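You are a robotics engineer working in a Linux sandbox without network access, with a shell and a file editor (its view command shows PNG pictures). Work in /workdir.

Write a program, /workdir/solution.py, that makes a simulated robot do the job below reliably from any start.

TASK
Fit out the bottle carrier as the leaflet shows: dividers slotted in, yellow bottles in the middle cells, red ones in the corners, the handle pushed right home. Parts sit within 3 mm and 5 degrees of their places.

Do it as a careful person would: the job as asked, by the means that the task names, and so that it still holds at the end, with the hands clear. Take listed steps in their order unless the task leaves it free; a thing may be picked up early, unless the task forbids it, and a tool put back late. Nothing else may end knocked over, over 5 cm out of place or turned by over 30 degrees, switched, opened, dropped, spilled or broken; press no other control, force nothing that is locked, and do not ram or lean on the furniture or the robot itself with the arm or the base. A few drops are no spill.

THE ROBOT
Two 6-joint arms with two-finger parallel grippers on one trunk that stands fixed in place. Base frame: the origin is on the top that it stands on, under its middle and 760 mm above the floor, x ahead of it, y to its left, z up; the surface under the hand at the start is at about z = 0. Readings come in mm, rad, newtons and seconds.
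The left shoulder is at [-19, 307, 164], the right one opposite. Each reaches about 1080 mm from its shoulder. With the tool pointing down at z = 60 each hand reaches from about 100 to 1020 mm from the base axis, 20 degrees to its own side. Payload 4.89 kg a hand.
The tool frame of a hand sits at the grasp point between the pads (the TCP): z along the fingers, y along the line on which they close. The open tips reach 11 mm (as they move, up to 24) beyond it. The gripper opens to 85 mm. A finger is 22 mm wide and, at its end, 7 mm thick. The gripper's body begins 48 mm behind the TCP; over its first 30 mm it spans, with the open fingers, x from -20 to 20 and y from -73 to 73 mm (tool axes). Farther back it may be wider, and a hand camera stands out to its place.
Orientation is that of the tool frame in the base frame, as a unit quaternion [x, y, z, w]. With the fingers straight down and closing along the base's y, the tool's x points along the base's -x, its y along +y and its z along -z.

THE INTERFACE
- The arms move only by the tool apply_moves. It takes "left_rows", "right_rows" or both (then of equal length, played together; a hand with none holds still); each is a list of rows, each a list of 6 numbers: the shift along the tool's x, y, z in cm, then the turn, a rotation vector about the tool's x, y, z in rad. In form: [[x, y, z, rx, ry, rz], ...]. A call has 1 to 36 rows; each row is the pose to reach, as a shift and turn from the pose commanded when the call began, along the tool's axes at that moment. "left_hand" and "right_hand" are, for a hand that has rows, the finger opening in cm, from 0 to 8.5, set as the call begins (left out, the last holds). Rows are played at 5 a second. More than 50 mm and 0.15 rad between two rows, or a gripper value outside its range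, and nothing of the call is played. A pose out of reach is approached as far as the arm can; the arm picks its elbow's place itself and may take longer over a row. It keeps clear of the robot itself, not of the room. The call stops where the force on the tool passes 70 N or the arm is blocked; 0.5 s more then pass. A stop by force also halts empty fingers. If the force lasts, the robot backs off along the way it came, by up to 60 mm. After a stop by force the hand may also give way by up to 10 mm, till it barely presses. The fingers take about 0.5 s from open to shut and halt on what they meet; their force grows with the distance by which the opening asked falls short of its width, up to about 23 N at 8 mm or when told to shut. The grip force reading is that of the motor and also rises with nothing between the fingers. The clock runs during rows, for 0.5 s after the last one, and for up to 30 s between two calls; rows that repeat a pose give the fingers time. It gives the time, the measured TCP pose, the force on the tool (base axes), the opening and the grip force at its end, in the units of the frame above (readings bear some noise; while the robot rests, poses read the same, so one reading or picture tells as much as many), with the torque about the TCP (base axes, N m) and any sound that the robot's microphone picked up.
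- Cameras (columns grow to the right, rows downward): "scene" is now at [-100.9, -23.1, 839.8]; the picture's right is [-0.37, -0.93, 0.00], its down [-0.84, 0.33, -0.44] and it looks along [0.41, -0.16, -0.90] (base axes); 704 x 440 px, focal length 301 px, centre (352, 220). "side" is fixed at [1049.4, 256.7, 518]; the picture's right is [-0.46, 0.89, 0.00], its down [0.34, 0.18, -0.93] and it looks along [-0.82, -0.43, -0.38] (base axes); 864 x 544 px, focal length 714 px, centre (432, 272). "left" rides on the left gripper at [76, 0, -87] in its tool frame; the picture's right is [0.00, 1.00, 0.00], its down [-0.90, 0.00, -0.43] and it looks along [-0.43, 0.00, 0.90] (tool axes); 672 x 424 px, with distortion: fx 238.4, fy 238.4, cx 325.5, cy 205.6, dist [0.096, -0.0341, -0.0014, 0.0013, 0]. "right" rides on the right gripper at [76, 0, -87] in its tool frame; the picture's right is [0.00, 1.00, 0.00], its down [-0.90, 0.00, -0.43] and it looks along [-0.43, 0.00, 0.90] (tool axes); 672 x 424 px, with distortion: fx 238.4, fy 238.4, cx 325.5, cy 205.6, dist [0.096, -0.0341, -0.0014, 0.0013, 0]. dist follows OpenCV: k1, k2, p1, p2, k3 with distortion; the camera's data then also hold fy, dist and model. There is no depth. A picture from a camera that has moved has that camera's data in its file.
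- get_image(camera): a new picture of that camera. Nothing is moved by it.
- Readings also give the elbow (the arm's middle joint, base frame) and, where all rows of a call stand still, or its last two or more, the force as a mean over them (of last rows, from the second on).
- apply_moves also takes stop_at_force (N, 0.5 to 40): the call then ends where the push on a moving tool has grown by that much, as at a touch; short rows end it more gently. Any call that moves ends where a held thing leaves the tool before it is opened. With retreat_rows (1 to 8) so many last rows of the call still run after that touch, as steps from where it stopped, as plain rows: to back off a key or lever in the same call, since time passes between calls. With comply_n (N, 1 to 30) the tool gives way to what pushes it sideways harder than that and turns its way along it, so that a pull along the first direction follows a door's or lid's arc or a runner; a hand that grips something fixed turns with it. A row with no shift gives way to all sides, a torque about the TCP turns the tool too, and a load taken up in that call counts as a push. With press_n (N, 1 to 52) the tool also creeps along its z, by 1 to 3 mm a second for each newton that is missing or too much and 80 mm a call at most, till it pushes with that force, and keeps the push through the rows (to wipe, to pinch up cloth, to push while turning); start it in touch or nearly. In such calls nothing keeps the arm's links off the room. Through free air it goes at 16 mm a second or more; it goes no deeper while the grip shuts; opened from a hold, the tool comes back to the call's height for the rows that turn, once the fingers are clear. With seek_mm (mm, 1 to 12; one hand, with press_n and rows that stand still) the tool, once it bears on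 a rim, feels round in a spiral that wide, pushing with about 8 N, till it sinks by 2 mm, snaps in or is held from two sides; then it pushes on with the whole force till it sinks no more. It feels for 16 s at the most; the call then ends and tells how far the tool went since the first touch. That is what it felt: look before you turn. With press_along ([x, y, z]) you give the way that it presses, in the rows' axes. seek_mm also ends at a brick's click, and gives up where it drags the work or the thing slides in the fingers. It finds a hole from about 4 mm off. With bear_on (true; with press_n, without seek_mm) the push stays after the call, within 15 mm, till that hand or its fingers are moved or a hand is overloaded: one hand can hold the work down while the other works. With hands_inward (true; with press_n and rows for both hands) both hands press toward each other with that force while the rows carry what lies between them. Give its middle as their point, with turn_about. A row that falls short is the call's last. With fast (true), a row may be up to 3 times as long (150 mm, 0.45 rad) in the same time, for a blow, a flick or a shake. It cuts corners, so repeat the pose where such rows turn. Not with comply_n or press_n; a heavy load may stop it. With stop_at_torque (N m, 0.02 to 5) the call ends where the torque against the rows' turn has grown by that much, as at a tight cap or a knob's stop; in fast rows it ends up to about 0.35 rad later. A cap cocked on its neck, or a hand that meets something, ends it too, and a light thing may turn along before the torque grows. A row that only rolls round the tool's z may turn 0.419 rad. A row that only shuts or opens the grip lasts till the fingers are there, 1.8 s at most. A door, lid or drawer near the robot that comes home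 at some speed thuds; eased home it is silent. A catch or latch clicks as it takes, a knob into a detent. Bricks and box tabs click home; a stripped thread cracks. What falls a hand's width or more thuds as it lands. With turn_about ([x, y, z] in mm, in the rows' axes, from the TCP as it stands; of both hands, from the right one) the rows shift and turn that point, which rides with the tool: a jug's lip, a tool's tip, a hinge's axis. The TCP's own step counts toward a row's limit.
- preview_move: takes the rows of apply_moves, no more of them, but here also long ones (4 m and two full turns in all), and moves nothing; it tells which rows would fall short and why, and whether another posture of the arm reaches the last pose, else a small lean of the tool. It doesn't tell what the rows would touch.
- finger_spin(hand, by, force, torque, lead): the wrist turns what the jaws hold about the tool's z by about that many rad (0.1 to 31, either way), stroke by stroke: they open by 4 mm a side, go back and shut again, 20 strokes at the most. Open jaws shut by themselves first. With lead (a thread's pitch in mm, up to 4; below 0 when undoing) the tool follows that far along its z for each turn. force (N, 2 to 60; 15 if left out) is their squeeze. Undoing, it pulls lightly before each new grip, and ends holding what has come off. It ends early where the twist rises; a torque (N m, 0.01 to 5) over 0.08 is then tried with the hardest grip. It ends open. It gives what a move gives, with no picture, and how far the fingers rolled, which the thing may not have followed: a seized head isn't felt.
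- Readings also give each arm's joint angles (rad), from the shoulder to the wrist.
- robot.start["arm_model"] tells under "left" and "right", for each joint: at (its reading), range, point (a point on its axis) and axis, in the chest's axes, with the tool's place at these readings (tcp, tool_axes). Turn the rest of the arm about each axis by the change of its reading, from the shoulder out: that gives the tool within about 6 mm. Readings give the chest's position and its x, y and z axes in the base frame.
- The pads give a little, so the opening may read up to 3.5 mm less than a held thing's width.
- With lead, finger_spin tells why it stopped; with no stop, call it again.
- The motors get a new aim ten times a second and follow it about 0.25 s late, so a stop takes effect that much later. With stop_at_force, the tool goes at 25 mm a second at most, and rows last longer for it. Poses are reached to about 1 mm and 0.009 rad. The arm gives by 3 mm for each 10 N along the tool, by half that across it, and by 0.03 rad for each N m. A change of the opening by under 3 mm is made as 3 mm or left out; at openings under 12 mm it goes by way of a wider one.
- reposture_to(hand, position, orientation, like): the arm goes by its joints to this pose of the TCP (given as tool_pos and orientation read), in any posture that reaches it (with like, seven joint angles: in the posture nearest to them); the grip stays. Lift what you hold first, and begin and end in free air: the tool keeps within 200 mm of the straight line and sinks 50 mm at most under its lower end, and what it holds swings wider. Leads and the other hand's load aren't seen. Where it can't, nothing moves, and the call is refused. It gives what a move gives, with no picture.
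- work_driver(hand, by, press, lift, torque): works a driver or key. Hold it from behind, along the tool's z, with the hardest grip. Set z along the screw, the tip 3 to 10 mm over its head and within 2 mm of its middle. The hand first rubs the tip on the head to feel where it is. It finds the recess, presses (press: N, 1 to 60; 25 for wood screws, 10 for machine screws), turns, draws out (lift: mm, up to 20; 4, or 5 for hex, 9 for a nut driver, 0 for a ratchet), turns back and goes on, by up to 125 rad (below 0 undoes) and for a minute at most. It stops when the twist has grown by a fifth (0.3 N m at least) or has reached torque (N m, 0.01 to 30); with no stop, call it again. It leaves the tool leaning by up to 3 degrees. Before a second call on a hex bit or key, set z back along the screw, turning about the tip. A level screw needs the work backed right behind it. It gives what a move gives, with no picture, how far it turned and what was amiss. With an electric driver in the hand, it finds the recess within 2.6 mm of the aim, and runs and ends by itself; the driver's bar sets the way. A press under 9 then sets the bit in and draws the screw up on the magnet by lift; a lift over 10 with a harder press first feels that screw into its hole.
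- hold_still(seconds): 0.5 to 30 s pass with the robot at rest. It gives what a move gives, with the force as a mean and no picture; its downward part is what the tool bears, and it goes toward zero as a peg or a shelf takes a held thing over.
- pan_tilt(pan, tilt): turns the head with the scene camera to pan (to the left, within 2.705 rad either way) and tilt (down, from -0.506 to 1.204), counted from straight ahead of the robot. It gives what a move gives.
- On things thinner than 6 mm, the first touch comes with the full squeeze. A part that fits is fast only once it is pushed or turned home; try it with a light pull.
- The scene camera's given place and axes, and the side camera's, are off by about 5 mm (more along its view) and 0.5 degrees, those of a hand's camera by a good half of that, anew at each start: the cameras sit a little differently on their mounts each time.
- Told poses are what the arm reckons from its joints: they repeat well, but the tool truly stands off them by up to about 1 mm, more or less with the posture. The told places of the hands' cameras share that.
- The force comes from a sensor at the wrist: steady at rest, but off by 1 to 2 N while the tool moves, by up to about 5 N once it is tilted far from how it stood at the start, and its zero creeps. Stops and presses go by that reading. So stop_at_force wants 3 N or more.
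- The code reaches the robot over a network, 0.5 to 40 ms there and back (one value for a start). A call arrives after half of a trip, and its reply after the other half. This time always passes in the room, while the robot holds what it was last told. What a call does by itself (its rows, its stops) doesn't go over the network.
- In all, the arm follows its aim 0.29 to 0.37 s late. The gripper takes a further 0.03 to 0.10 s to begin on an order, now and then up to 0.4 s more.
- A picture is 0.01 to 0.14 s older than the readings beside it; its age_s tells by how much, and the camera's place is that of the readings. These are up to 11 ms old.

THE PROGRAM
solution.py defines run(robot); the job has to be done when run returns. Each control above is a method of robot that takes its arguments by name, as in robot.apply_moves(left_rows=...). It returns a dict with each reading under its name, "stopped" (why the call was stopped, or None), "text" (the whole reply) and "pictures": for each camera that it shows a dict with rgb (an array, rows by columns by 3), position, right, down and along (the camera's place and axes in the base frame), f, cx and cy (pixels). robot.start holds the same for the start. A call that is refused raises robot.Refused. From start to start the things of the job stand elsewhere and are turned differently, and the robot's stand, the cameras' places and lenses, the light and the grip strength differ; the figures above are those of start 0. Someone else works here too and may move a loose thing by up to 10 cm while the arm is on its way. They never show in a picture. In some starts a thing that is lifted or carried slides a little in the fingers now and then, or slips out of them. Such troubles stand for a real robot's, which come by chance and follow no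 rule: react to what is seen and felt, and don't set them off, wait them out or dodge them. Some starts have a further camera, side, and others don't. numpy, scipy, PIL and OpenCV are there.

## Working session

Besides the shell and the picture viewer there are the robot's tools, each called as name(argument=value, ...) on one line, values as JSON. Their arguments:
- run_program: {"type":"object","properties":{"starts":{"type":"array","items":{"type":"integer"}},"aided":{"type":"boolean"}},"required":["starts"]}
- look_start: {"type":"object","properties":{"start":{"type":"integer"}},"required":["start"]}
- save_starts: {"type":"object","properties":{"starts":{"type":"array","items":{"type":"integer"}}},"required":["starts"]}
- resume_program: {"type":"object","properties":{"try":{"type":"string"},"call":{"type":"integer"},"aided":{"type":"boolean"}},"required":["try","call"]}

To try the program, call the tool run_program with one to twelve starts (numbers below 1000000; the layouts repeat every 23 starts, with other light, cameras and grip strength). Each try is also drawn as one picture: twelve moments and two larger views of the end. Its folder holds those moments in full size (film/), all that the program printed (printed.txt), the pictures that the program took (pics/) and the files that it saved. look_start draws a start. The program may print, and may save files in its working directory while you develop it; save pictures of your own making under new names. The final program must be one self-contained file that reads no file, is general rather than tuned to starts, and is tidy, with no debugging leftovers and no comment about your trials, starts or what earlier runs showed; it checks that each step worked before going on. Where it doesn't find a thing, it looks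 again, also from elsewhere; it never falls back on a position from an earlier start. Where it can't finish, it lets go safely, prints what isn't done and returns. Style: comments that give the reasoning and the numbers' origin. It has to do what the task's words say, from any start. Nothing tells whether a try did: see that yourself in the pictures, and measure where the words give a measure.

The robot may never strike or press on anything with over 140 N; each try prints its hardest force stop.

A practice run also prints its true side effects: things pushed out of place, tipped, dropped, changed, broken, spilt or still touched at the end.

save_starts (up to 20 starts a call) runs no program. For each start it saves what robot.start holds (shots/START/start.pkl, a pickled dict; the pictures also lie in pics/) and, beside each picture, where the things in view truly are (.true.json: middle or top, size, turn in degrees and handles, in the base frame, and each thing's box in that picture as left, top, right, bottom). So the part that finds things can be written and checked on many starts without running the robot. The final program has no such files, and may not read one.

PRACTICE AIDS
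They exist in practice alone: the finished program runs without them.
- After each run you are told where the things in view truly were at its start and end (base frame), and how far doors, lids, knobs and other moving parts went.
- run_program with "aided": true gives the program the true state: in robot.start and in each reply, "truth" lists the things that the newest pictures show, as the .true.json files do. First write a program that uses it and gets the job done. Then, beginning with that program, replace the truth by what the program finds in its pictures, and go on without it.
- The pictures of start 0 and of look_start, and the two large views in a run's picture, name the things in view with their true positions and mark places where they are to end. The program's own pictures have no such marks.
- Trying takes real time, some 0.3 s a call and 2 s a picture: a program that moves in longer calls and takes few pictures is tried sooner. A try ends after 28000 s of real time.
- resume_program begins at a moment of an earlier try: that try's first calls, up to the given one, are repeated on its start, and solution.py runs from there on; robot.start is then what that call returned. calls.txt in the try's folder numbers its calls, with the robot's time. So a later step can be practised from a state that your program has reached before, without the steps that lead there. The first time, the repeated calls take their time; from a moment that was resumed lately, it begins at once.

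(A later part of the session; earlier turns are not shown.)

```bash
cd /workdir; cat src/e_vision* src/f_finding*
```

```text
# ------------------------------------------------------------------ pictures


def nudge(step):
    """The pose of a small step: a shift in mm and a turn in degrees about x, y and z."""
    return pose(step[:3], rotation(np.radians(step[3:])))


CLEAR_EDGE = 0.04       # a change of 4 % a pixel is about three times what wood grain and noise give
BEARINGS = 12


def edge_votes(rgb):
    """For each of twelve bearings, how clearly (0 to 1) an edge runs that way at each pixel."""
    gx, gy = cv2.Sobel(rgb, -1, 1, 0, scale=1 / 8), cv2.Sobel(rgb, -1, 0, 1, scale=1 / 8)
    xx, xy, yy = (gx * gx).sum(2), (gx * gy).sum(2), (gy * gy).sum(2)
    # Relative to the local brightness, so that shade matters little; 40 keeps the grain of dark places down.
    power = (xx + yy) / (np.linalg.norm(cv2.blur(rgb, (7, 7)), axis=2) + 40) ** 2
    clear, doubled = power / (power + (2 * CLEAR_EDGE) ** 2), np.arctan2(-2 * xy, yy - xx)
    return np.array([clear * np.exp(6 * (np.cos(doubled - np.float32(2 * np.pi * k / BEARINGS)) - 1)) for k in range(BEARINGS)])


def soften(votes, blur):
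    """Blurred, so that a coarse search does not step over an edge, and less their surroundings, so that clutter earns nothing."""
    return np.array([cv2.GaussianBlur(layer, (0, 0), blur) - cv2.blur(layer, (21, 21)) for layer in votes])


def bearing_index(directions):
    return np.rint(np.arctan2(directions[..., 1], directions[..., 0]) * BEARINGS / np.pi).astype(int) % BEARINGS


class View:
    """One picture, with the camera's pose and the balls of the robot that may stand in its way."""

    def __init__(self, picture, correction, blockers):
        self.rgb = cv2.GaussianBlur(picture["rgb"].astype(np.float32), (0, 0), 0.6)
        axes = Rotation.from_matrix(np.array([picture["right"], picture["down"], picture["along"]]).T).as_matrix()
        self.told = pose(picture["position"], axes)
        self.pose = self.told @ correction
        self.focal = np.array([picture["f"], picture.get("fy", picture["f"])])
        self.centre = np.array([picture["cx"], picture["cy"]])
        self.distortion = picture.get("dist", np.zeros(5))
        self.blockers = blockers

    @cached_property
    def votes(self):
        """Edge votes for a coarse and for a fine search."""
        votes = edge_votes(self.rgb)
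        return soften(votes, 2.0), soften(votes, 0.7)

    def pixels(self, points, camera=None):
        camera = self.pose if camera is None else camera
        local = (points - camera[:3, 3]) @ camera[:3, :3]
        x, y = (local[..., k] / np.maximum(local[..., 2], 1e-3) for k in (0, 1))
        k1, k2, p1, p2, k3 = self.distortion
        r2 = np.minimum(x * x + y * y, 2.6)     # beyond the picture's corners the polynomial would fold back
        stretch = 1 + r2 * (k1 + r2 * (k2 + r2 * k3))
        x, y = np.clip(x, -9, 9), np.clip(y, -9, 9)
        bent = np.stack([x * stretch + 2 * p1 * x * y + p2 * (r2 + 2 * x * x), y * stretch + p1 * (r2 + 2 * y * y) + 2 * p2 * x * y], -1)
        return bent * self.focal + self.centre

    def framed(self, pixels, margin=3):
        return np.all((pixels > margin) & (pixels < np.array(self.rgb.shape[1::-1]) - 1 - margin), axis=-1)

    def sees(self, points, things):
        """Which points are in the picture and hidden neither by the robot nor by one of the things."""
        seen = self.framed(self.pixels(points))
        eye = self.pose[:3, 3]
        rays, balls = points[seen] - eye, self.blockers[:, :3] - eye
        reach = np.linalg.norm(rays, axis=1)[:, None]
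        along = rays @ balls.T / reach
        blocked = (along > 0) & (along < reach) & ((balls ** 2).sum(1) - along ** 2 < self.blockers[:, 3] ** 2)
        seen[seen] = ~blocked.any(1)
        for thing in things:
            back = inverse(thing.pose)
            for solid in OPAQUE[thing.kind]:
                # Shrunk a little, so that a body does not hide its own edges.
                seen[seen] = ~solid.hides(place(back, eye), place(back, points[seen]), -0.3)
        return seen

    def sample(self, pixels, image=None):
        image = self.rgb if image is None else image
        flat = pixels.reshape(len(pixels), -1, 2).astype(np.float32)
        return cv2.remap(image, flat, None, cv2.INTER_LINEAR, borderMode=cv2.BORDER_REPLICATE).reshape(*pixels.shape[:-1], *image.shape[2:])


# ------------------------------------------------------------------ outlines


def strokes(lines, spacing):
    """Points along straight lines, short of their ends, and the lines' directions there."""
    points, directions = [], []
    for a, b in np.array(lines, float):
        count = max(1, int(np.linalg.norm(b - a) / spacing))
        points.append(a + np.outer((np.arange(count) + 0.5) / count, b - a))
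        directions.append(np.tile(unit(b - a), (count, 1)))
    return np.vstack(points), np.vstack(directions)


def chain(corners):
    return list(zip(corners, corners[1:]))


def carrier_outline():
    # The boards' edges are bevelled, so the inner ones show 0.9 and 0.4 mm outside the inner faces.
    end_inner, half_inner = END_INNER + 0.9, HALF_INNER + 0.4
    lines = []
    for s in (-1, 1):
        lines += [((-END_INNER, s * v, WALL_TOP), (END_INNER, s * v, WALL_TOP)) for v in (half_inner, HALF_OUTER)]
        lines += chain([(-END_OUTER, s * HALF_OUTER, 0), (END_OUTER, s * HALF_OUTER, 0)])
        lines += chain([(s * END_OUTER, -HALF_OUTER, 0), (s * END_OUTER, HALF_OUTER, 0)])
        for u, shape in ((end_inner, END_SHAPE[1:4]), (END_OUTER, END_SHAPE[:4])):
            lines.append(((s * u, -14, END_TOP), (s * u, 14, END_TOP)))
            for t in (-1, 1):
                lines += chain([(s * u, t * v, z) for v, z in shape])
    return strokes(lines, 4.0)


def sheet_outline(kind, eye):
    height = SHEET_SIZE[kind][1]
    slot = (height - SLOT_DEPTH, height - CHAMFER) if kind == "long" else (CHAMFER, SLOT_DEPTH)
    along, across = [], []
    for leaf in leaves(kind):
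        along += [(leaf[0], leaf[1]), (leaf[4], leaf[5])]
        for foot, brow in ((leaf[3], leaf[4]), (leaf[6], leaf[5])):     # the two chamfers at the leaf's top
            at_slot = abs(foot[0]) < 50
            along.append([(foot[0], z) for z in (slot if at_slot else (CHAMFER, height - CHAMFER))])
            beyond = np.sign(foot[0] - brow[0]) * (eye[0] - foot[0])
            if at_slot and kind == "short":     # the web above its slot leaves a dark groove beside each leaf
                across += [brow, (foot[0], height)]
            elif beyond < height - eye[2]:      # the chamfer faces away from the eye
                across.append(brow)
            else:
                across += [foot, brow] if at_slot and beyond > 0 else [foot]
    # Seen edge-on, as in the hand, only the short edges across its top tell where a divider is along its length
    # and how it is pitched. The long ones are then thinned out, or their slight bias would outvote these.
    lengthwise = strokes([[(x, s * SHEET / 2, z) for x, z in line] for line in along for s in (-1, 1)], 25 if abs(eye[1]) < 8 else 4)
    crosswise = strokes([((x, -1.8, z), (x, 1.8, z)) for x, z in across], 0.6 if abs(eye[1]) < 8 else 1.2)
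    return np.vstack([lengthwise[0], crosswise[0]]), np.vstack([lengthwise[1], crosswise[1]])


def turned_outline(shape, eye):
    """The silhouette of a turned shape with flat ends, and the rim of its top."""
    out, bearing = np.hypot(*eye[:2]), np.arctan2(eye[1], eye[0])
    rings = np.array([(0, shape[0][1]), *shape, (0, shape[-1][1])], float)
    rise = np.diff(rings, axis=0)
    # A point of a band faces the eye where swing * cos(its angle from the eye's bearing) + level > 0.
    swing, level = rise[:, 1] * out, -rise[:, 1] * rings[:-1, 0] - rise[:, 0] * (eye[2] - rings[:-1, 1])
    lines = []
    for k, (radius, z) in enumerate(shape):
        angles = np.linspace(-np.pi, np.pi, int(2 * radius) + 1)
        facing = np.cos((angles[1:] + angles[:-1]) / 2)[:, None] * swing[k:k + 2] + level[k:k + 2] > 0
        arcs = chain([(radius * np.cos(bearing + a), radius * np.sin(bearing + a), z) for a in angles])
        lines += [arc for arc, (below, above) in zip(arcs, facing) if below != above or (above and k == len(shape) - 1)]
        if k and abs(level[k]) < swing[k]:
            for a in bearing + np.arccos(-level[k] / swing[k]) * np.array([-1, 1]):
                lines.append([(r * np.cos(a), r * np.sin(a), height) for r, height in shape[k - 1:k + 1]])
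    return lines


CARRIER_OUTLINE = carrier_outline()


def outline(kind, eye):
    """Points on the edges that a thing may show to an eye (in its own frame), and the edges' directions."""
    if kind == "carrier":
        return CARRIER_OUTLINE
    if kind in SHEET_SIZE:
        return sheet_outline(kind, eye)
    return strokes([line for shape in TURNED[kind] for line in turned_outline(shape, eye)], 4.0)


class Edges:
    """The edges of a thing as one view should show them."""

    def __init__(self, view, thing, others):
        points, directions = outline(thing.kind, place(inverse(thing.pose), view.pose[:3, 3]))
        world = place(thing.pose, points)
        at = view.pixels(world)
        run = view.pixels(place(thing.pose, points + directions)) - at
        # An edge that points at the camera has no direction in the picture.
        keep = np.linalg.norm(run, axis=1) * np.linalg.norm(world - view.pose[:3, 3], axis=1) > 0.25 * view.focal[0]
        keep[keep] = view.sees(world[keep], [thing, *others])
        self.view, self.points, self.at, self.along = view, points[keep], at[keep], unit(run[keep])
        self.across = self.along[:, ::-1] * (1, -1)

    def shifts(self, where, camera=None):
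        """How far each edge point moves across its edge when thing and camera are at these poses."""
        return ((self.view.pixels(place(where, self.points), camera) - self.at) * self.across).sum(1)

    def votes(self, poses, fine):
        """For each of many poses of the thing, the sum of the picture's votes along its edges."""
        table = self.view.votes[fine]
        pixels = self.view.pixels(self.points @ poses[:, :3, :3].transpose(0, 2, 1) + poses[:, None, :3, 3])
        columns, rows = np.moveaxis(np.rint(pixels).astype(int), -1, 0)
        return table[bearing_index(self.along), np.clip(rows, 0, table.shape[1] - 1), np.clip(columns, 0, table.shape[2] - 1)].sum(1)

    def nearest(self, spread):
        """For each point the offset of the clearest edge within about spread pixels, and that edge's weight from 0 to 1."""
        if not len(self.at):
            return np.zeros((2, 0))
        steps = np.arange(-5.5, 5.6, 0.5)
        grid = (self.at[:, None, None] + steps[:, None, None] * self.across[:, None, None]
                + np.array([-1.5, 0, 1.5])[:, None] * self.along[:, None, None])
        colours = self.view.sample(grid).mean(2)
        sharp = np.linalg.norm(colours[:, 2:] - colours[:, :-2], axis=2) / (np.linalg.norm(colours, axis=2).mean(1, keepdims=True) + 40)
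        before, peak, after, offsets = sharp[:, :-2], sharp[:, 1:-1], sharp[:, 2:], steps[2:-2]
        weight = np.where((peak > before) & (peak >= after), peak ** 2 / (peak ** 2 + CLEAR_EDGE ** 2), 0)
        best = (weight * np.exp(-0.5 * (offsets / spread) ** 2)).argmax(1)
        a, b, c, w = (values[np.arange(len(best)), best] for values in (before, peak, after, weight))
        return offsets[best] + 0.25 * (a - c) / np.minimum(a - 2 * b + c, -1e-9) * (w > 0), w


def slopes(function, count):
    """The derivatives of a function of so many numbers, at zero."""
    zero = function(np.zeros(count))
    return np.array([(function(0.05 * step) - zero) / 0.05 for step in np.eye(count)]).T


def robust_step(slope, offsets, weights, prior, scale):
    """The least-squares step that explains the offsets, with outliers set aside. prior = (value so far, spread)."""
    step = np.zeros(slope.shape[1])
    for narrow in (3, 2, 1.4, 1, 1):
        w = weights / (1 + ((offsets - slope @ step) / (narrow * scale)) ** 2) ** 2
        normal = slope.T @ (w[:, None] * slope) + np.diag(prior[1] ** -2.0)
        step = np.linalg.solve(normal, slope.T @ (w * offsets) - prior[0] / prior[1] ** 2)
    return step, normal


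class Fit:
    """A thing's pose after fitting its outline to pictures. Of the count outline points in view, the share support lies on edges."""

    def __init__(self, views, thing, others, ranges, pivot=None, search=True):
        """ranges: how far the thing may be off along and about each axis of the pivot frame (its own if None)."""
        self.views, self.thing, self.others = views, thing, [other for other in others if other is not thing]
        self.free, self.pivot = np.flatnonzero(ranges), thing.pose if pivot is None else pivot
        ranges = np.array(ranges, float)[self.free]
        self.pose, self.support, self.count, self.numbers = thing.pose, 0.0, 0, np.zeros(len(ranges))
        for spread in [None] * search + [2.5, 1.5, 1.2]:
            edges = [Edges(view, Thing(thing.kind, self.pose), self.others) for view in views]
            slope = slopes(lambda step: np.concatenate([e.shifts(self.moved(self.numbers + step)[0]) for e in edges]), len(ranges))
            self.count = len(slope)
            if self.count < 12:
                self.support = 0.0
                return
            if spread is None:
                step = self.search(edges, slope, ranges)
            else:
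                offsets, weights = np.hstack([e.nearest(spread) for e in edges])
                step, normal = robust_step(slope, offsets, weights, (self.numbers, ranges / 3), 0.8)
                self.support = float(np.mean(weights * (np.abs(offsets - slope @ step) < 0.8)))
            self.numbers = self.numbers + step
            self.pose = self.moved(self.numbers)[0]
        self.spread = np.sqrt(np.diag(np.linalg.inv(normal)))

    def moved(self, numbers):
        """The thing's pose for each row of numbers."""
        steps = np.zeros((len(np.atleast_2d(numbers)), 6))
        steps[:, self.free] = numbers
        poses = np.tile(np.eye(4), (len(steps), 1, 1))
        poses[:, :3, :3], poses[:, :3, 3] = Rotation.from_rotvec(steps[:, 3:], degrees=True).as_matrix(), steps[:, :3]
        return self.pivot @ poses @ (inverse(self.pivot) @ self.thing.pose)

    def search(self, edges, slope, ranges):
        """Of all steps within the ranges, the one that lays most of the outline on edges. Coarse to fine."""
        pixel = 1 / np.maximum(np.percentile(np.abs(slope), 90, axis=0), 1e-3)     # what shifts the outline by a pixel
        centres, extent = np.zeros((1, len(ranges))), ranges
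        for fine, stride in enumerate((2.5, 1.0)):
            counts = np.maximum(2 * extent / (stride * pixel), 1)
            while counts.prod() * len(centres) > 4000:
                counts = np.maximum(0.9 * counts, 1)
            counts = np.rint(counts).astype(int) | 1
            axes = [(np.arange(n) - n // 2) * 2 * r / n for n, r in zip(counts, extent)]
            steps = (centres[:, None] + np.stack(np.meshgrid(*axes), -1).reshape(-1, len(ranges))).reshape(-1, len(ranges))
            poses = self.moved(steps)
            centres = steps[np.argsort(-sum(e.votes(poses, fine) for e in edges))[:10]]
            extent = np.minimum(extent, 1.5 * extent / counts)
        return centres[0]


def calibrate(views, carrier, others):
    """The correction of a camera's told mount, and the carrier's pose, from views of the carrier from several sides."""
    # Each view is first fitted by itself, as the mount's error puts the carrier elsewhere in each.
    edges, others = [], [other for other in others if other is not carrier]
    for view in views:
        rough = Fit([view], carrier, others, (15, 15, 0, 0, 0, 5))
        fit = Fit([view], Thing("carrier", rough.pose), others, (4, 4, 7, 0.8, 0.8, 1.5), search=False)
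        if fit.support > 0.35:
            edges.append(Edges(view, Thing("carrier", fit.pose), others))
    if len(edges) < 2:
        return None
    # The task gives the mounts' errors as about 3 mm and 0.3 degrees; the tool stands off its told place by up to 1 mm.
    spreads = np.r_[3, 3, 4, 0.4, 0.4, 0.4, 20, 20, 5, [0.25] * 3 * len(edges)]
    numbers = np.zeros(len(spreads))

    def shifts(n):
        where = carrier.pose @ nudge([n[6], n[7], 0, 0, 0, n[8]])
        return np.concatenate([e.shifts(where, pose(off) @ e.view.told @ nudge(n[:6])) for e, off in zip(edges, n[9:].reshape(-1, 3))])

    offsets, weights = np.hstack([e.nearest(1.2) for e in edges])
    for scale in (8, 1.5, 0.7):
        slope = slopes(lambda step: shifts(numbers + step), len(numbers))
        numbers += robust_step(slope, offsets - shifts(numbers), weights / 4, (numbers, spreads), scale)[0]
    return nudge(numbers[:6]), carrier.pose @ nudge([numbers[6], numbers[7], 0, 0, 0, numbers[8]])
# ------------------------------------------------------------------ finding things on the table

GRID = 2.0
REACH_X, REACH_Y = np.arange(70, 560, GRID), np.arange(-690, 500, GRID)     # the table, as far as both arms work on it
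ON_SIDE = turn(Y, 90)       # lays a turned part down, its z along x


def tints(rgb):
    """How far (0 to 1) each colour is that of the light wood, of a bottle's cap or filling, or of the green knob."""
    r, g, b = np.moveaxis(rgb, -1, 0)
    warmth, hue = (r - b) / (r + 10), (g - b) / np.maximum(r - b, 1)     # hue: 0 for red, 0.55 for the wood, 0.7 for yellow

    def above(value, limit, width):
        return np.clip((value - limit) / width + 0.5, 0, 1)

    warm = above(warmth, 0.25, 0.15)
    return {"wood": warm * above(hue, 0.38, 0.15) * above(0.8, hue, 0.1),
            "red": warm * above(0.25, hue, 0.15),
            "yellow": warm * above(hue, 0.5, 0.15) * above(0.9, hue, 0.1),
            "green": above((g - np.maximum(r, b)) / (g + 10), 0.12, 0.15)}


def strip(start, end, half, y=0.0):
    return chain([(start, y - half), (end, y - half), (end, y + half), (start, y + half), (start, y - half)])


class Pattern:
    """What a resting thing shows from above, in a level plane at some height over its origin: edges, and coloured spots."""

    def __init__(self, kind, height, lines, spots, colours, repeat, attitude=np.eye(4)):
        self.kind, self.height, self.spots, self.colours, self.attitude = kind, height, np.array(spots, float), colours, attitude
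        self.points, self.directions = strokes(lines, 8.0)
        self.yaws = np.arange(0, repeat, 3.0)       # after repeat degrees it looks the same


def sheet_pattern(kind):
    length, height = SHEET_SIZE[kind]
    ends = [((x, -SHEET / 2), (x, SHEET / 2)) for x in (-length / 2, length / 2)]
    return Pattern(kind, height, strip(-length / 2, length / 2, SHEET / 2) + 2 * ends,
                   [(x * length, 0) for x in (-0.45, -0.3, -0.1, 0.1, 0.3, 0.45)], ["wood"], 180)


WALL_MIDDLE = (HALF_INNER + HALF_OUTER) / 2
PATTERNS = {
    "carrier": Pattern("carrier", WALL_TOP, [line for s in (-1, 1) for line in strip(-END_OUTER, END_OUTER, 4, s * WALL_MIDDLE)],
                       [(u, v) for u in (-98, -50, 0, 50, 98) for v in (-WALL_MIDDLE, WALL_MIDDLE)], ["wood"], 180),
    "long": sheet_pattern("long"),
    "short": sheet_pattern("short"),
    "handle": Pattern("handle", 0, strip(0, ROD_LENGTH, ROD_RADIUS) + strip(ROD_LENGTH, HANDLE_LENGTH, KNOB_RADIUS),
                      [(x, y) for x in (229, 236) for y in (-5, 5)], ["green"], 360, ON_SIDE),
    "bottle": Pattern("bottle", BOTTLE_HEIGHT, chain([CAP_RADIUS * np.array([np.cos(a), np.sin(a)]) for a in np.linspace(0, 2 * np.pi, 25)]),
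                      [(0, 0), (9, 0), (0, 9), (-9, 0), (0, -9)], ["red", "yellow"], 1),
    "fallen bottle": Pattern("bottle", 0, strip(0, 90, BOTTLE_RADIUS)[::2] + 3 * strip(CAP_FOOT, BOTTLE_HEIGHT, CAP_RADIUS),
                             [(8, 0), (75, 0), (95, 0), (157, -8), (157, 0), (157, 8)], ["red", "yellow"], 360, ON_SIDE),
}


def plan(views, z, things):
    """The views laid onto a level plane and averaged: edge votes and tints. Only what lies in the plane agrees in all."""
    points = np.stack([*np.meshgrid(REACH_X, REACH_Y), np.full((len(REACH_Y), len(REACH_X)), z)], -1)
    total, count = 0, 0
    for view in views:
        seen = view.sees(points[2::5, 2::5].reshape(-1, 3), things).reshape(points[2::5, 2::5].shape[:2])
        seen = cv2.resize(seen.astype(np.float32), points.shape[1::-1])
        rgb = view.sample(view.pixels(points))
        colours = tints(rgb)
        total, count = total + seen * np.array([*soften(edge_votes(rgb), 1.0), *colours.values()]), count + seen
    mean = total / (count + 0.3)
    return mean[:BEARINGS], dict(zip(colours, mean[BEARINGS:]))


def candidates(views, pattern, base, things):
    """The likeliest places for a pattern whose origin is at the height base, the best first."""
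    votes, colours = plan(views, base + pattern.height, things)
    rim = int(HANDLE_LENGTH / GRID) + 5
    layers = np.pad(np.array([*votes, *(colours[name] for name in pattern.colours)]), ((0, 0), (rim, rim), (rim, rim)))
    shape = votes.shape[1:]

    def mean(indices, points):
        total = np.zeros(shape, np.float32)
        for index, (x, y) in zip(indices, np.rint(points / GRID).astype(int) + rim):
            total += layers[index, y:y + shape[0], x:x + shape[1]]
        return total / len(points)

    scores = []
    for yaw in pattern.yaws:
        R = turn(Z, yaw)[:2, :2].T
        scores += [mean(bearing_index(pattern.directions @ R), pattern.points @ R) * mean([BEARINGS + k] * len(pattern.spots), pattern.spots @ R)
                   for k in range(len(pattern.colours))]
    best, which = np.max(scores, 0), np.argmax(scores, 0)
    rows, columns = np.nonzero((best == cv2.dilate(best, np.ones((13, 13), np.uint8))) & (best > 0.01))
    for row, column in sorted(zip(rows, columns), key=lambda at: -best[at]):
        yaw, colour = divmod(which[row, column], len(pattern.colours))
        where = shift(REACH_X[column], REACH_Y[row], base) @ turn(Z, pattern.yaws[yaw]) @ pattern.attitude
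        yield best[row, column], Thing(pattern.kind, where, pattern.colours[colour] if pattern.kind == "bottle" else None)


def middle(thing):
    corners = np.vstack([solid.corners for solid in SOLIDS[thing.kind]])
    return place(thing.pose, (corners.min(0) + corners.max(0)) / 2)


def overlaps(thing, others):
    """Whether a thing would be inside the carrier or run through one of the others."""
    if thing.kind == "carrier":
        return False
    balls = place_balls(thing.pose, PART_BALLS[thing.kind])
    inside = [np.all(np.abs(place(inverse(other.pose), balls[:, :3])[:, :2]) < (END_OUTER, HALF_OUTER), axis=1).any()
              for other in others if other.kind == "carrier"]
    return any(inside) or clearance(balls, others) < -4


def upright(thing):
    return angle_between(thing.pose[:3, 2], Z) < 10


def refit(views, thing, others, slack, search=True):
    """Fit a resting thing that may have been shifted by up to slack mm and turned a little."""
    spin = 0 if thing.kind == "bottle" and upright(thing) else 2 + slack / 3
    return Fit(views, thing, others, (slack, slack, 1.5, 0, 0, spin), pose(middle(thing)), search)
```

```bash
cd /workdir; cat src/g_scene* src/h_ways*
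```

```text
# ------------------------------------------------------------------ knowing where everything is

STOCK = {("long", None): 1, ("short", None): 2, ("bottle", "yellow"): 2, ("bottle", "red"): 4, ("handle", None): 1}
# The patterns to look for, and the heights at which their origins may rest: on a board, or on the table beside it.
RESTS = [("bottle", BOARD_TOP), ("handle", CRADLE), ("long", BOARD_TOP), ("short", BOARD_TOP), ("bottle", 0.0),
         ("fallen bottle", BOTTLE_RADIUS), ("fallen bottle", BOARD_TOP + BOTTLE_RADIUS)]
# The share of its outline that has to lie on edges for a thing to count as seen. Glass shows less of it than wood.
PROOF = {"carrier": 0.45, "long": 0.5, "short": 0.5, "handle": 0.45, "bottle": 0.42}


class Mishap(Exception):
    """A step went wrong, and has to be begun again."""


def in_view(fit):
    """Whether enough of a thing's outline is in the picture to judge it by: 100 mm of a part's, 400 mm of the carrier's."""
    return fit.count >= (100 if fit.thing.kind == "carrier" else 25)


def seen(fit):
    return in_view(fit) and fit.support >= PROOF[fit.thing.kind]


def likelier(known, other, margin):
    """Of two fits the first, which is nearer to what was known before, unless the other one is clearly better."""
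    return other if other and other.support > known.support + margin else known


class Scene:
    """The cameras, and what they have shown so far."""

    def __init__(self, body):
        self.body, self.things = body, body.things
        self.things.append(Thing("mast", np.eye(4)))
        self.mounts = {camera: np.eye(4) for camera in (*HANDS, "scene")}   # corrections of the cameras' told places
        self.carrier = None
        self.seats = {}         # the parts that are in the carrier, with their poses in its frame

    def look(self, camera):
        picture = self.body.robot.get_image(camera=camera)["pictures"][camera]
        for hand, load in self.body.load.items():
            if load:
                load[0].pose = self.body.tool(hand) @ inverse(load[1])
        balls = np.vstack([self.body.balls(hand) for hand in HANDS])
        housing = np.linalg.norm(balls[:, :3] - picture["position"], axis=1) < balls[:, 3] + 30
        return View(picture, self.mounts[camera], balls[~housing])

    def look_from(self, hand, poses):
        """Pictures from those of the tool poses that the hand can get to."""
        return [self.look(hand) for T in poses if not self.body.travel(hand, T)]

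    def loose(self):
        held = [load[0] for load in self.body.load.values() if load]
        return [thing for thing in self.things if (thing.kind, thing.colour) in STOCK and thing not in self.seats and thing not in held]

    def missing(self, kind, colour):
        return STOCK[kind, colour] - sum((thing.kind, thing.colour) == (kind, colour) for thing in self.things)

    def move_carrier(self, where):
        # Its x points to the robot's right, the end at which the leaflet shows the handle going in.
        self.carrier.pose = where @ turn(Z, 180 * (where[1, 0] > 0))
        for part, seat in self.seats.items():
            part.pose = self.carrier.pose @ seat

    def discover(self, views, name, base, others, accept=lambda thing: True):
        """The best fit of a pattern in the views that does not overlap one of the others, or None."""
        best, most = None, 0
        pattern = PATTERNS[name]
        hopefuls = ((score, thing) for score, thing in candidates(views, pattern, base, others) if accept(thing) and not overlaps(thing, others))
        for score, thing in islice(hopefuls, 5):
            fit = refit(views, thing, others, 8)
            if seen(fit) and score * fit.support > most:
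                best, most = fit, score * fit.support
        return best

    def gather(self, views):
        """Add the parts that are still missing, as far as the views show them."""
        for name, base in RESTS:
            kind = PATTERNS[name].kind
            while any(self.missing(*sort) > 0 for sort in STOCK if sort[0] == kind):
                fit = self.discover(views, name, base, self.things, lambda thing: self.missing(thing.kind, thing.colour) > 0)
                if not fit:
                    break
                self.things.append(Thing(kind, fit.pose, fit.thing.colour))

    def look_down(self):
        """The head's picture of the table, with both arms out of its way."""
        for hand in HANDS:      # straight up first, as it may not yet be known what stands round them
            if self.body.aim[hand][2, 3] < 415:
                self.body.go(hand, raised(self.body.aim[hand], 420))
        for hand in ("right", "left"):
            self.body.park(hand)
        self.body.now = self.body.robot.pan_tilt(pan=0.0, tilt=1.15)
        return self.look("scene")

    def lookouts(self, hand, wide):
        """Tool poses from which a hand's camera looks straight down (a lean of 25) on its own side of the carrier."""
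        y = self.carrier.pose[1, 3] if self.carrier else 0
        spots = [(480, 0), (480, 200), (300, 330), (480, 400)] if wide else [(380, 180), (360, 300)]
        return [hand_down((x, y + SIDE[hand] * out, 340), 0, 25) for x, out in spots]

    def find_carrier(self, views):
        fit = self.discover(views, "carrier", 0.0, self.things[:1])
        if fit and not self.carrier:
            self.carrier = Thing("carrier", fit.pose)
            self.things.append(self.carrier)
        if fit:
            self.move_carrier(fit.pose)
        return bool(fit)

    def calibrate(self, hand):
        """Turning the hand over the carrier tells the camera's true mount from the carrier's true place."""
        views = []
        for yaws in ((0, 90, -90), (45, -45)):
            views += self.look_from(hand, [hand_down(self.carrier.pose[:3, 3] + 290 * Z, SIDE[hand] * yaw, 10) for yaw in yaws])
            result = calibrate(views, self.carrier, self.things)
            if result:
                self.mounts[hand] = result[0]
                self.move_carrier(result[1])
                for view in views:
                    view.pose = view.told @ result[0]
                return views
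            self.find_carrier(views[-1:])
        raise Stuck(f"the {hand} camera did not show the carrier clearly")

    def survey(self, first=False):
        """Find the carrier and all loose parts afresh: with the head, then with the hands, from more places if need be."""
        head = self.look_down()
        if not self.carrier or not seen(refit([head], self.carrier, self.things, 15)):
            if not self.find_carrier([head]) and not self.find_carrier(self.look_from("left", self.lookouts("left", True))):
                raise Stuck("the carrier was not found")
        if first:
            self.gather([head])     # roughly, so that the arms keep clear of the bottles meanwhile
        views = []
        for hand in ("right", "left"):
            views += self.calibrate(hand) if first else []
            views += self.look_from(hand, self.lookouts(hand, False))
        # The head's camera is about 10 mm off at the table; the carrier, which the hands have measured, sets it right.
        fit = refit([head], self.carrier, self.things, 15)
        if seen(fit):
            head.pose = self.carrier.pose @ inverse(fit.pose) @ head.pose
        for hand in (None, "left", "right"):
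            views += self.look_from(hand, self.lookouts(hand, True)) if hand else [head]
            for thing in self.loose():
                self.things.remove(thing)
            self.gather(views)
            if not any(self.missing(*sort) for sort in STOCK):
                break

    def follow(self, view, thing):
        """Check a resting thing against a picture, and find it again if it has been moved. Tells if it was seen."""
        fit = likelier(refit([view], thing, self.things, 1.5, search=False), refit([view], thing, self.things, 8), 0.06)
        # Shifted along its length, a thing still lays much of its outline on edges; so a narrow pass is doubted, too.
        if in_view(fit) and fit.support < PROOF[thing.kind] + 0.12:
            others = [other for other in self.things if other is not thing and not (thing is self.carrier and other in self.seats)]
            rests = [("carrier", 0.0)] if thing is self.carrier else [rest for rest in RESTS if PATTERNS[rest[0]].kind == thing.kind]

            def near(new):      # someone may move a thing by 100 mm
                return new.colour == thing.colour and np.linalg.norm(middle(new) - middle(thing)) < 150

            for name, base in rests:
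                fit = likelier(fit, self.discover([view], name, base, others, near), 0.12)
        if seen(fit) and thing is self.carrier:
            self.move_carrier(fit.pose)
        elif seen(fit):
            thing.pose = fit.pose
        return seen(fit)

    def review(self, hand, part):
        """Look at a part that is about to be taken, and at what stands round it. Tells if the part was seen."""
        view = self.look(hand)
        for thing in [self.carrier, *self.loose()]:
            if thing is not part and np.linalg.norm((middle(thing) - middle(part))[:2]) < 200:
                self.follow(view, thing)
        return self.follow(view, part)
# ------------------------------------------------------------------ how each part is held and where it goes

CLEAR = END_TOP + 18            # whatever is this high passes over the carrier, the tallest of the things
HOME = END_OUTER - ROD_LENGTH   # where the handle's tip is when its knob meets the end board
# With its tip here the handle's middle of mass, 135 mm back, is in the outer half of the first hole. If it tips
# at all, its tip goes up, away from the bottles' caps.
BALANCED = -31.0
LEVEL = inverse(ON_SIDE)


def threaded(u):
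    """The handle in the line of the two holes, with its tip at u."""
    return shift(u, 0, HOLE_HEIGHT) @ ON_SIDE


# The leaflet's steps, with each part's place in the carrier's frame.
STEPS = [("long", None, shift(0, 0, FLOOR)),
         *(("short", None, shift(u, 0, FLOOR) @ turn(Z, 90)) for u in (CELL / 2, -CELL / 2)),
         *(("bottle", "yellow", shift(0, v, FLOOR)) for v in (CELL / 2, -CELL / 2)),
         *(("bottle", "red", shift(u, v, FLOOR)) for u in (CELL, -CELL) for v in (CELL / 2, -CELL / 2)),
         ("handle", None, threaded(HOME))]


def across_side(z, lean, back):
    """Grips on a lying turned part at z along its axis, with the TCP short of the axis by back, and the camera on either side."""
    return [LEVEL @ hand_down((z, 0, 0), 0, lean) @ turn(Z, flip) @ shift(0, 0, -back) for flip in (0, 180)]


# grips: poses of the tool in the part's frame, the best first. spins: turns about its z after which the part is the same.
# The fingers' opening on the way to it, what they read while they hold it (the pads give), and their opening to leave it.
Hold = namedtuple("Hold", "grips spins opening width release")
HOLDS = {
    # A divider is held by its top, leaning so that the camera sees both of its ends. The short one is held off
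    # its middle, where the finger tips would meet the long one.
    "long": Hold([hand_down((x, 0, 74), 0, lean) for x, lean in ((0, 15), (5, 12), (15, 0))], (0, 180), 35, 6, 16),
    "short": Hold([hand_down((x, 0, 97), 0, lean) for x, lean in ((25, 25), (25, 30))], (0, 180), 35, 6, 16),
    "bottle": Hold([hand_down((0, 0, 163), 0, lean) for lean in (0, 10, -10, 20, -20, 30)], range(-180, 180, 15), 52, 27, 46),
    # By its body, near its middle of mass, and leaning towards the cap: once it is upright the hand still points down a little.
    "fallen bottle": Hold([grip for z, lean in ((45, 30), (60, 30), (60, 38), (75, 25)) for grip in across_side(z, lean, 8)],
                          (0, 12, -12), 68, 54, 80),
    # Far enough back that the fingers are still outside the carrier when the handle is balanced in the first hole.
    "handle": Hold([grip for lean in (10, 0, -10, 18) for grip in across_side(160, lean, 12)], (0, 15, -15, 30, -30), 40, 15.5, 40),
    # Far enough from the tip that the fingers are clear of the second end board when the handle is home.
    "threaded handle": Hold([grip for lean, back in ((0, 12), (10, 12), (-10, 12), (0, 17)) for grip in across_side(48, lean, back)],
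                            (0, 15, -15), 32, 15.5, 32),
}


def ways_in(kind, seat):
    """Ways into a seat as the part's poses in the carrier's frame. The last but one is just inside the opening."""
    if kind == "handle":
        # It starts high over the carrier, since from before the hole the hand's camera sees neither hole nor carrier.
        before, high = END_OUTER + 15, CLEAR + KNOB_RADIUS
        ways = [[raised(threaded(-60), high + 30), raised(threaded(before), high), *map(threaded, (before, END_INNER - 10, BALANCED))]]
    elif kind == "threaded handle":
        ways = [[*map(threaded, (-END_INNER + 15, -END_INNER - 10, HOME))]]
    else:
        # The long divider has only 0.5 mm to spare at each end, so it comes down between the tall ends turned a little.
        # A corner bottle keeps 4 mm further from them till it is low. Low is 11 mm over the walls, or 13 over the short dividers.
        asides = {"long": [turn(Z, 20), turn(Z, -20)], "short": [np.eye(4), turn(Z, 12), turn(Z, -12)],
                  "bottle": [shift(-4 * np.sign(seat[0, 3]))]}[kind]
        low, inside = (113, 65) if kind == "bottle" else (93, 70)
        ways = [distinct([raised(seat @ aside, CLEAR), raised(seat @ aside, low), raised(seat, low), raised(seat, inside), seat])
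                for aside in asides]
    return [[T @ turn(Z, spin) for T in way] for way in ways for spin in HOLDS[kind].spins]


def ways_down(spots):
    """Ways to stand a bottle on any of these spots, in the base frame."""
    return [[pose((*spot[:2], z)) @ turn(Z, spin) for z in (CLEAR, spot[2])] for spot in spots for spin in range(0, 360, 20)]


def over(T, least=0):
    """The tool's pose straight above T, and at least so much, at which the finger tips clear everything."""
    return raised(T, max(T[2, 3] + least, CLEAR + 30))


def aloft(kind, T):
    """A part's pose straight above T at which it clears everything."""
    lowest = (place_balls(T, PART_BALLS[kind]) @ (0, 0, 1, -1)).min()
    return shift(0, 0, max(CLEAR - lowest, 0)) @ T


TIGHT, AMPLE = 2.0, 12.0        # the least clearance accepted, and one beyond which more is no better

Plan = namedtuple("Plan", "hand hold way")      # hold: the tool's pose in the part's frame


def merit(body, hand, path, opening, part):
    """The room along a path of tool poses, less a little for a hand that is rolled sideways. Below TIGHT it won't do."""
    if any(body.arms[hand].joints(T, spare=1) is None for T in path):
        return -np.inf
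    poses = [between(A, B, share) for A, B in zip(path, path[1:]) for share in np.linspace(0, 1, int(gap(A, B)[0] / 30) + 2)]
    room = body.room(hand, poses[::-1], opening, but=[part], floor=TIGHT)
    return min(room, AMPLE) - 6 * abs(path[-1][2, 1]) if room >= TIGHT else -np.inf


def choose(body, hands, part, hold, frame, ways, allowed=lambda T: True):
    """The roomiest plan to take a part and bring it along one of the ways (given in frame), with its score."""
    best, most = None, -np.inf
    for hand in hands:
        arm = body.arms[hand]
        for rank, grip in enumerate(hold.grips):
            if most >= AMPLE - 1.5 - 0.7 * rank:
                break
            takes = [turn(Z, spin) @ grip for spin in hold.spins]
            takes = [(merit(body, hand, [over(part.pose @ take), part.pose @ take], hold.opening, part), take) for take in takes]
            takes = [(room, take, arm.joints(over(part.pose @ take))[5]) for room, take in takes if room > -np.inf]
            puts = [(merit(body, hand, [frame @ T @ grip for T in way], hold.release + 4, part), way)
                    for way in ways if takes and allowed(frame @ way[-1] @ grip)]
            puts = [(room, way, arm.joints(frame @ way[0] @ grip)[5]) for room, way in puts if room > -np.inf]
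            # Each radian that the wrist has to roll counts as a little less room, and more so with a load.
            pairs = [(min(room, later) - 0.7 * rank - 0.2 * abs(roll) - 0.5 * abs(roll - then), take, way)
                     for room, take, roll in takes for later, way, then in puts]
            for score, take, way in sorted(pairs, key=lambda pair: -pair[0])[:6]:
                ends = aloft(part.kind, part.pose) @ take, frame @ way[0] @ grip
                if score > most and body.route(hand, *ends, hold.width, (part, take), body.parked[OTHER[hand]]):
                    # The way is made to fit the part's own frame, whichever spin it is taken at.
                    best, most = Plan(hand, take, [T @ grip @ inverse(take) for T in way]), score
        if best:
            break
    return most, best
```

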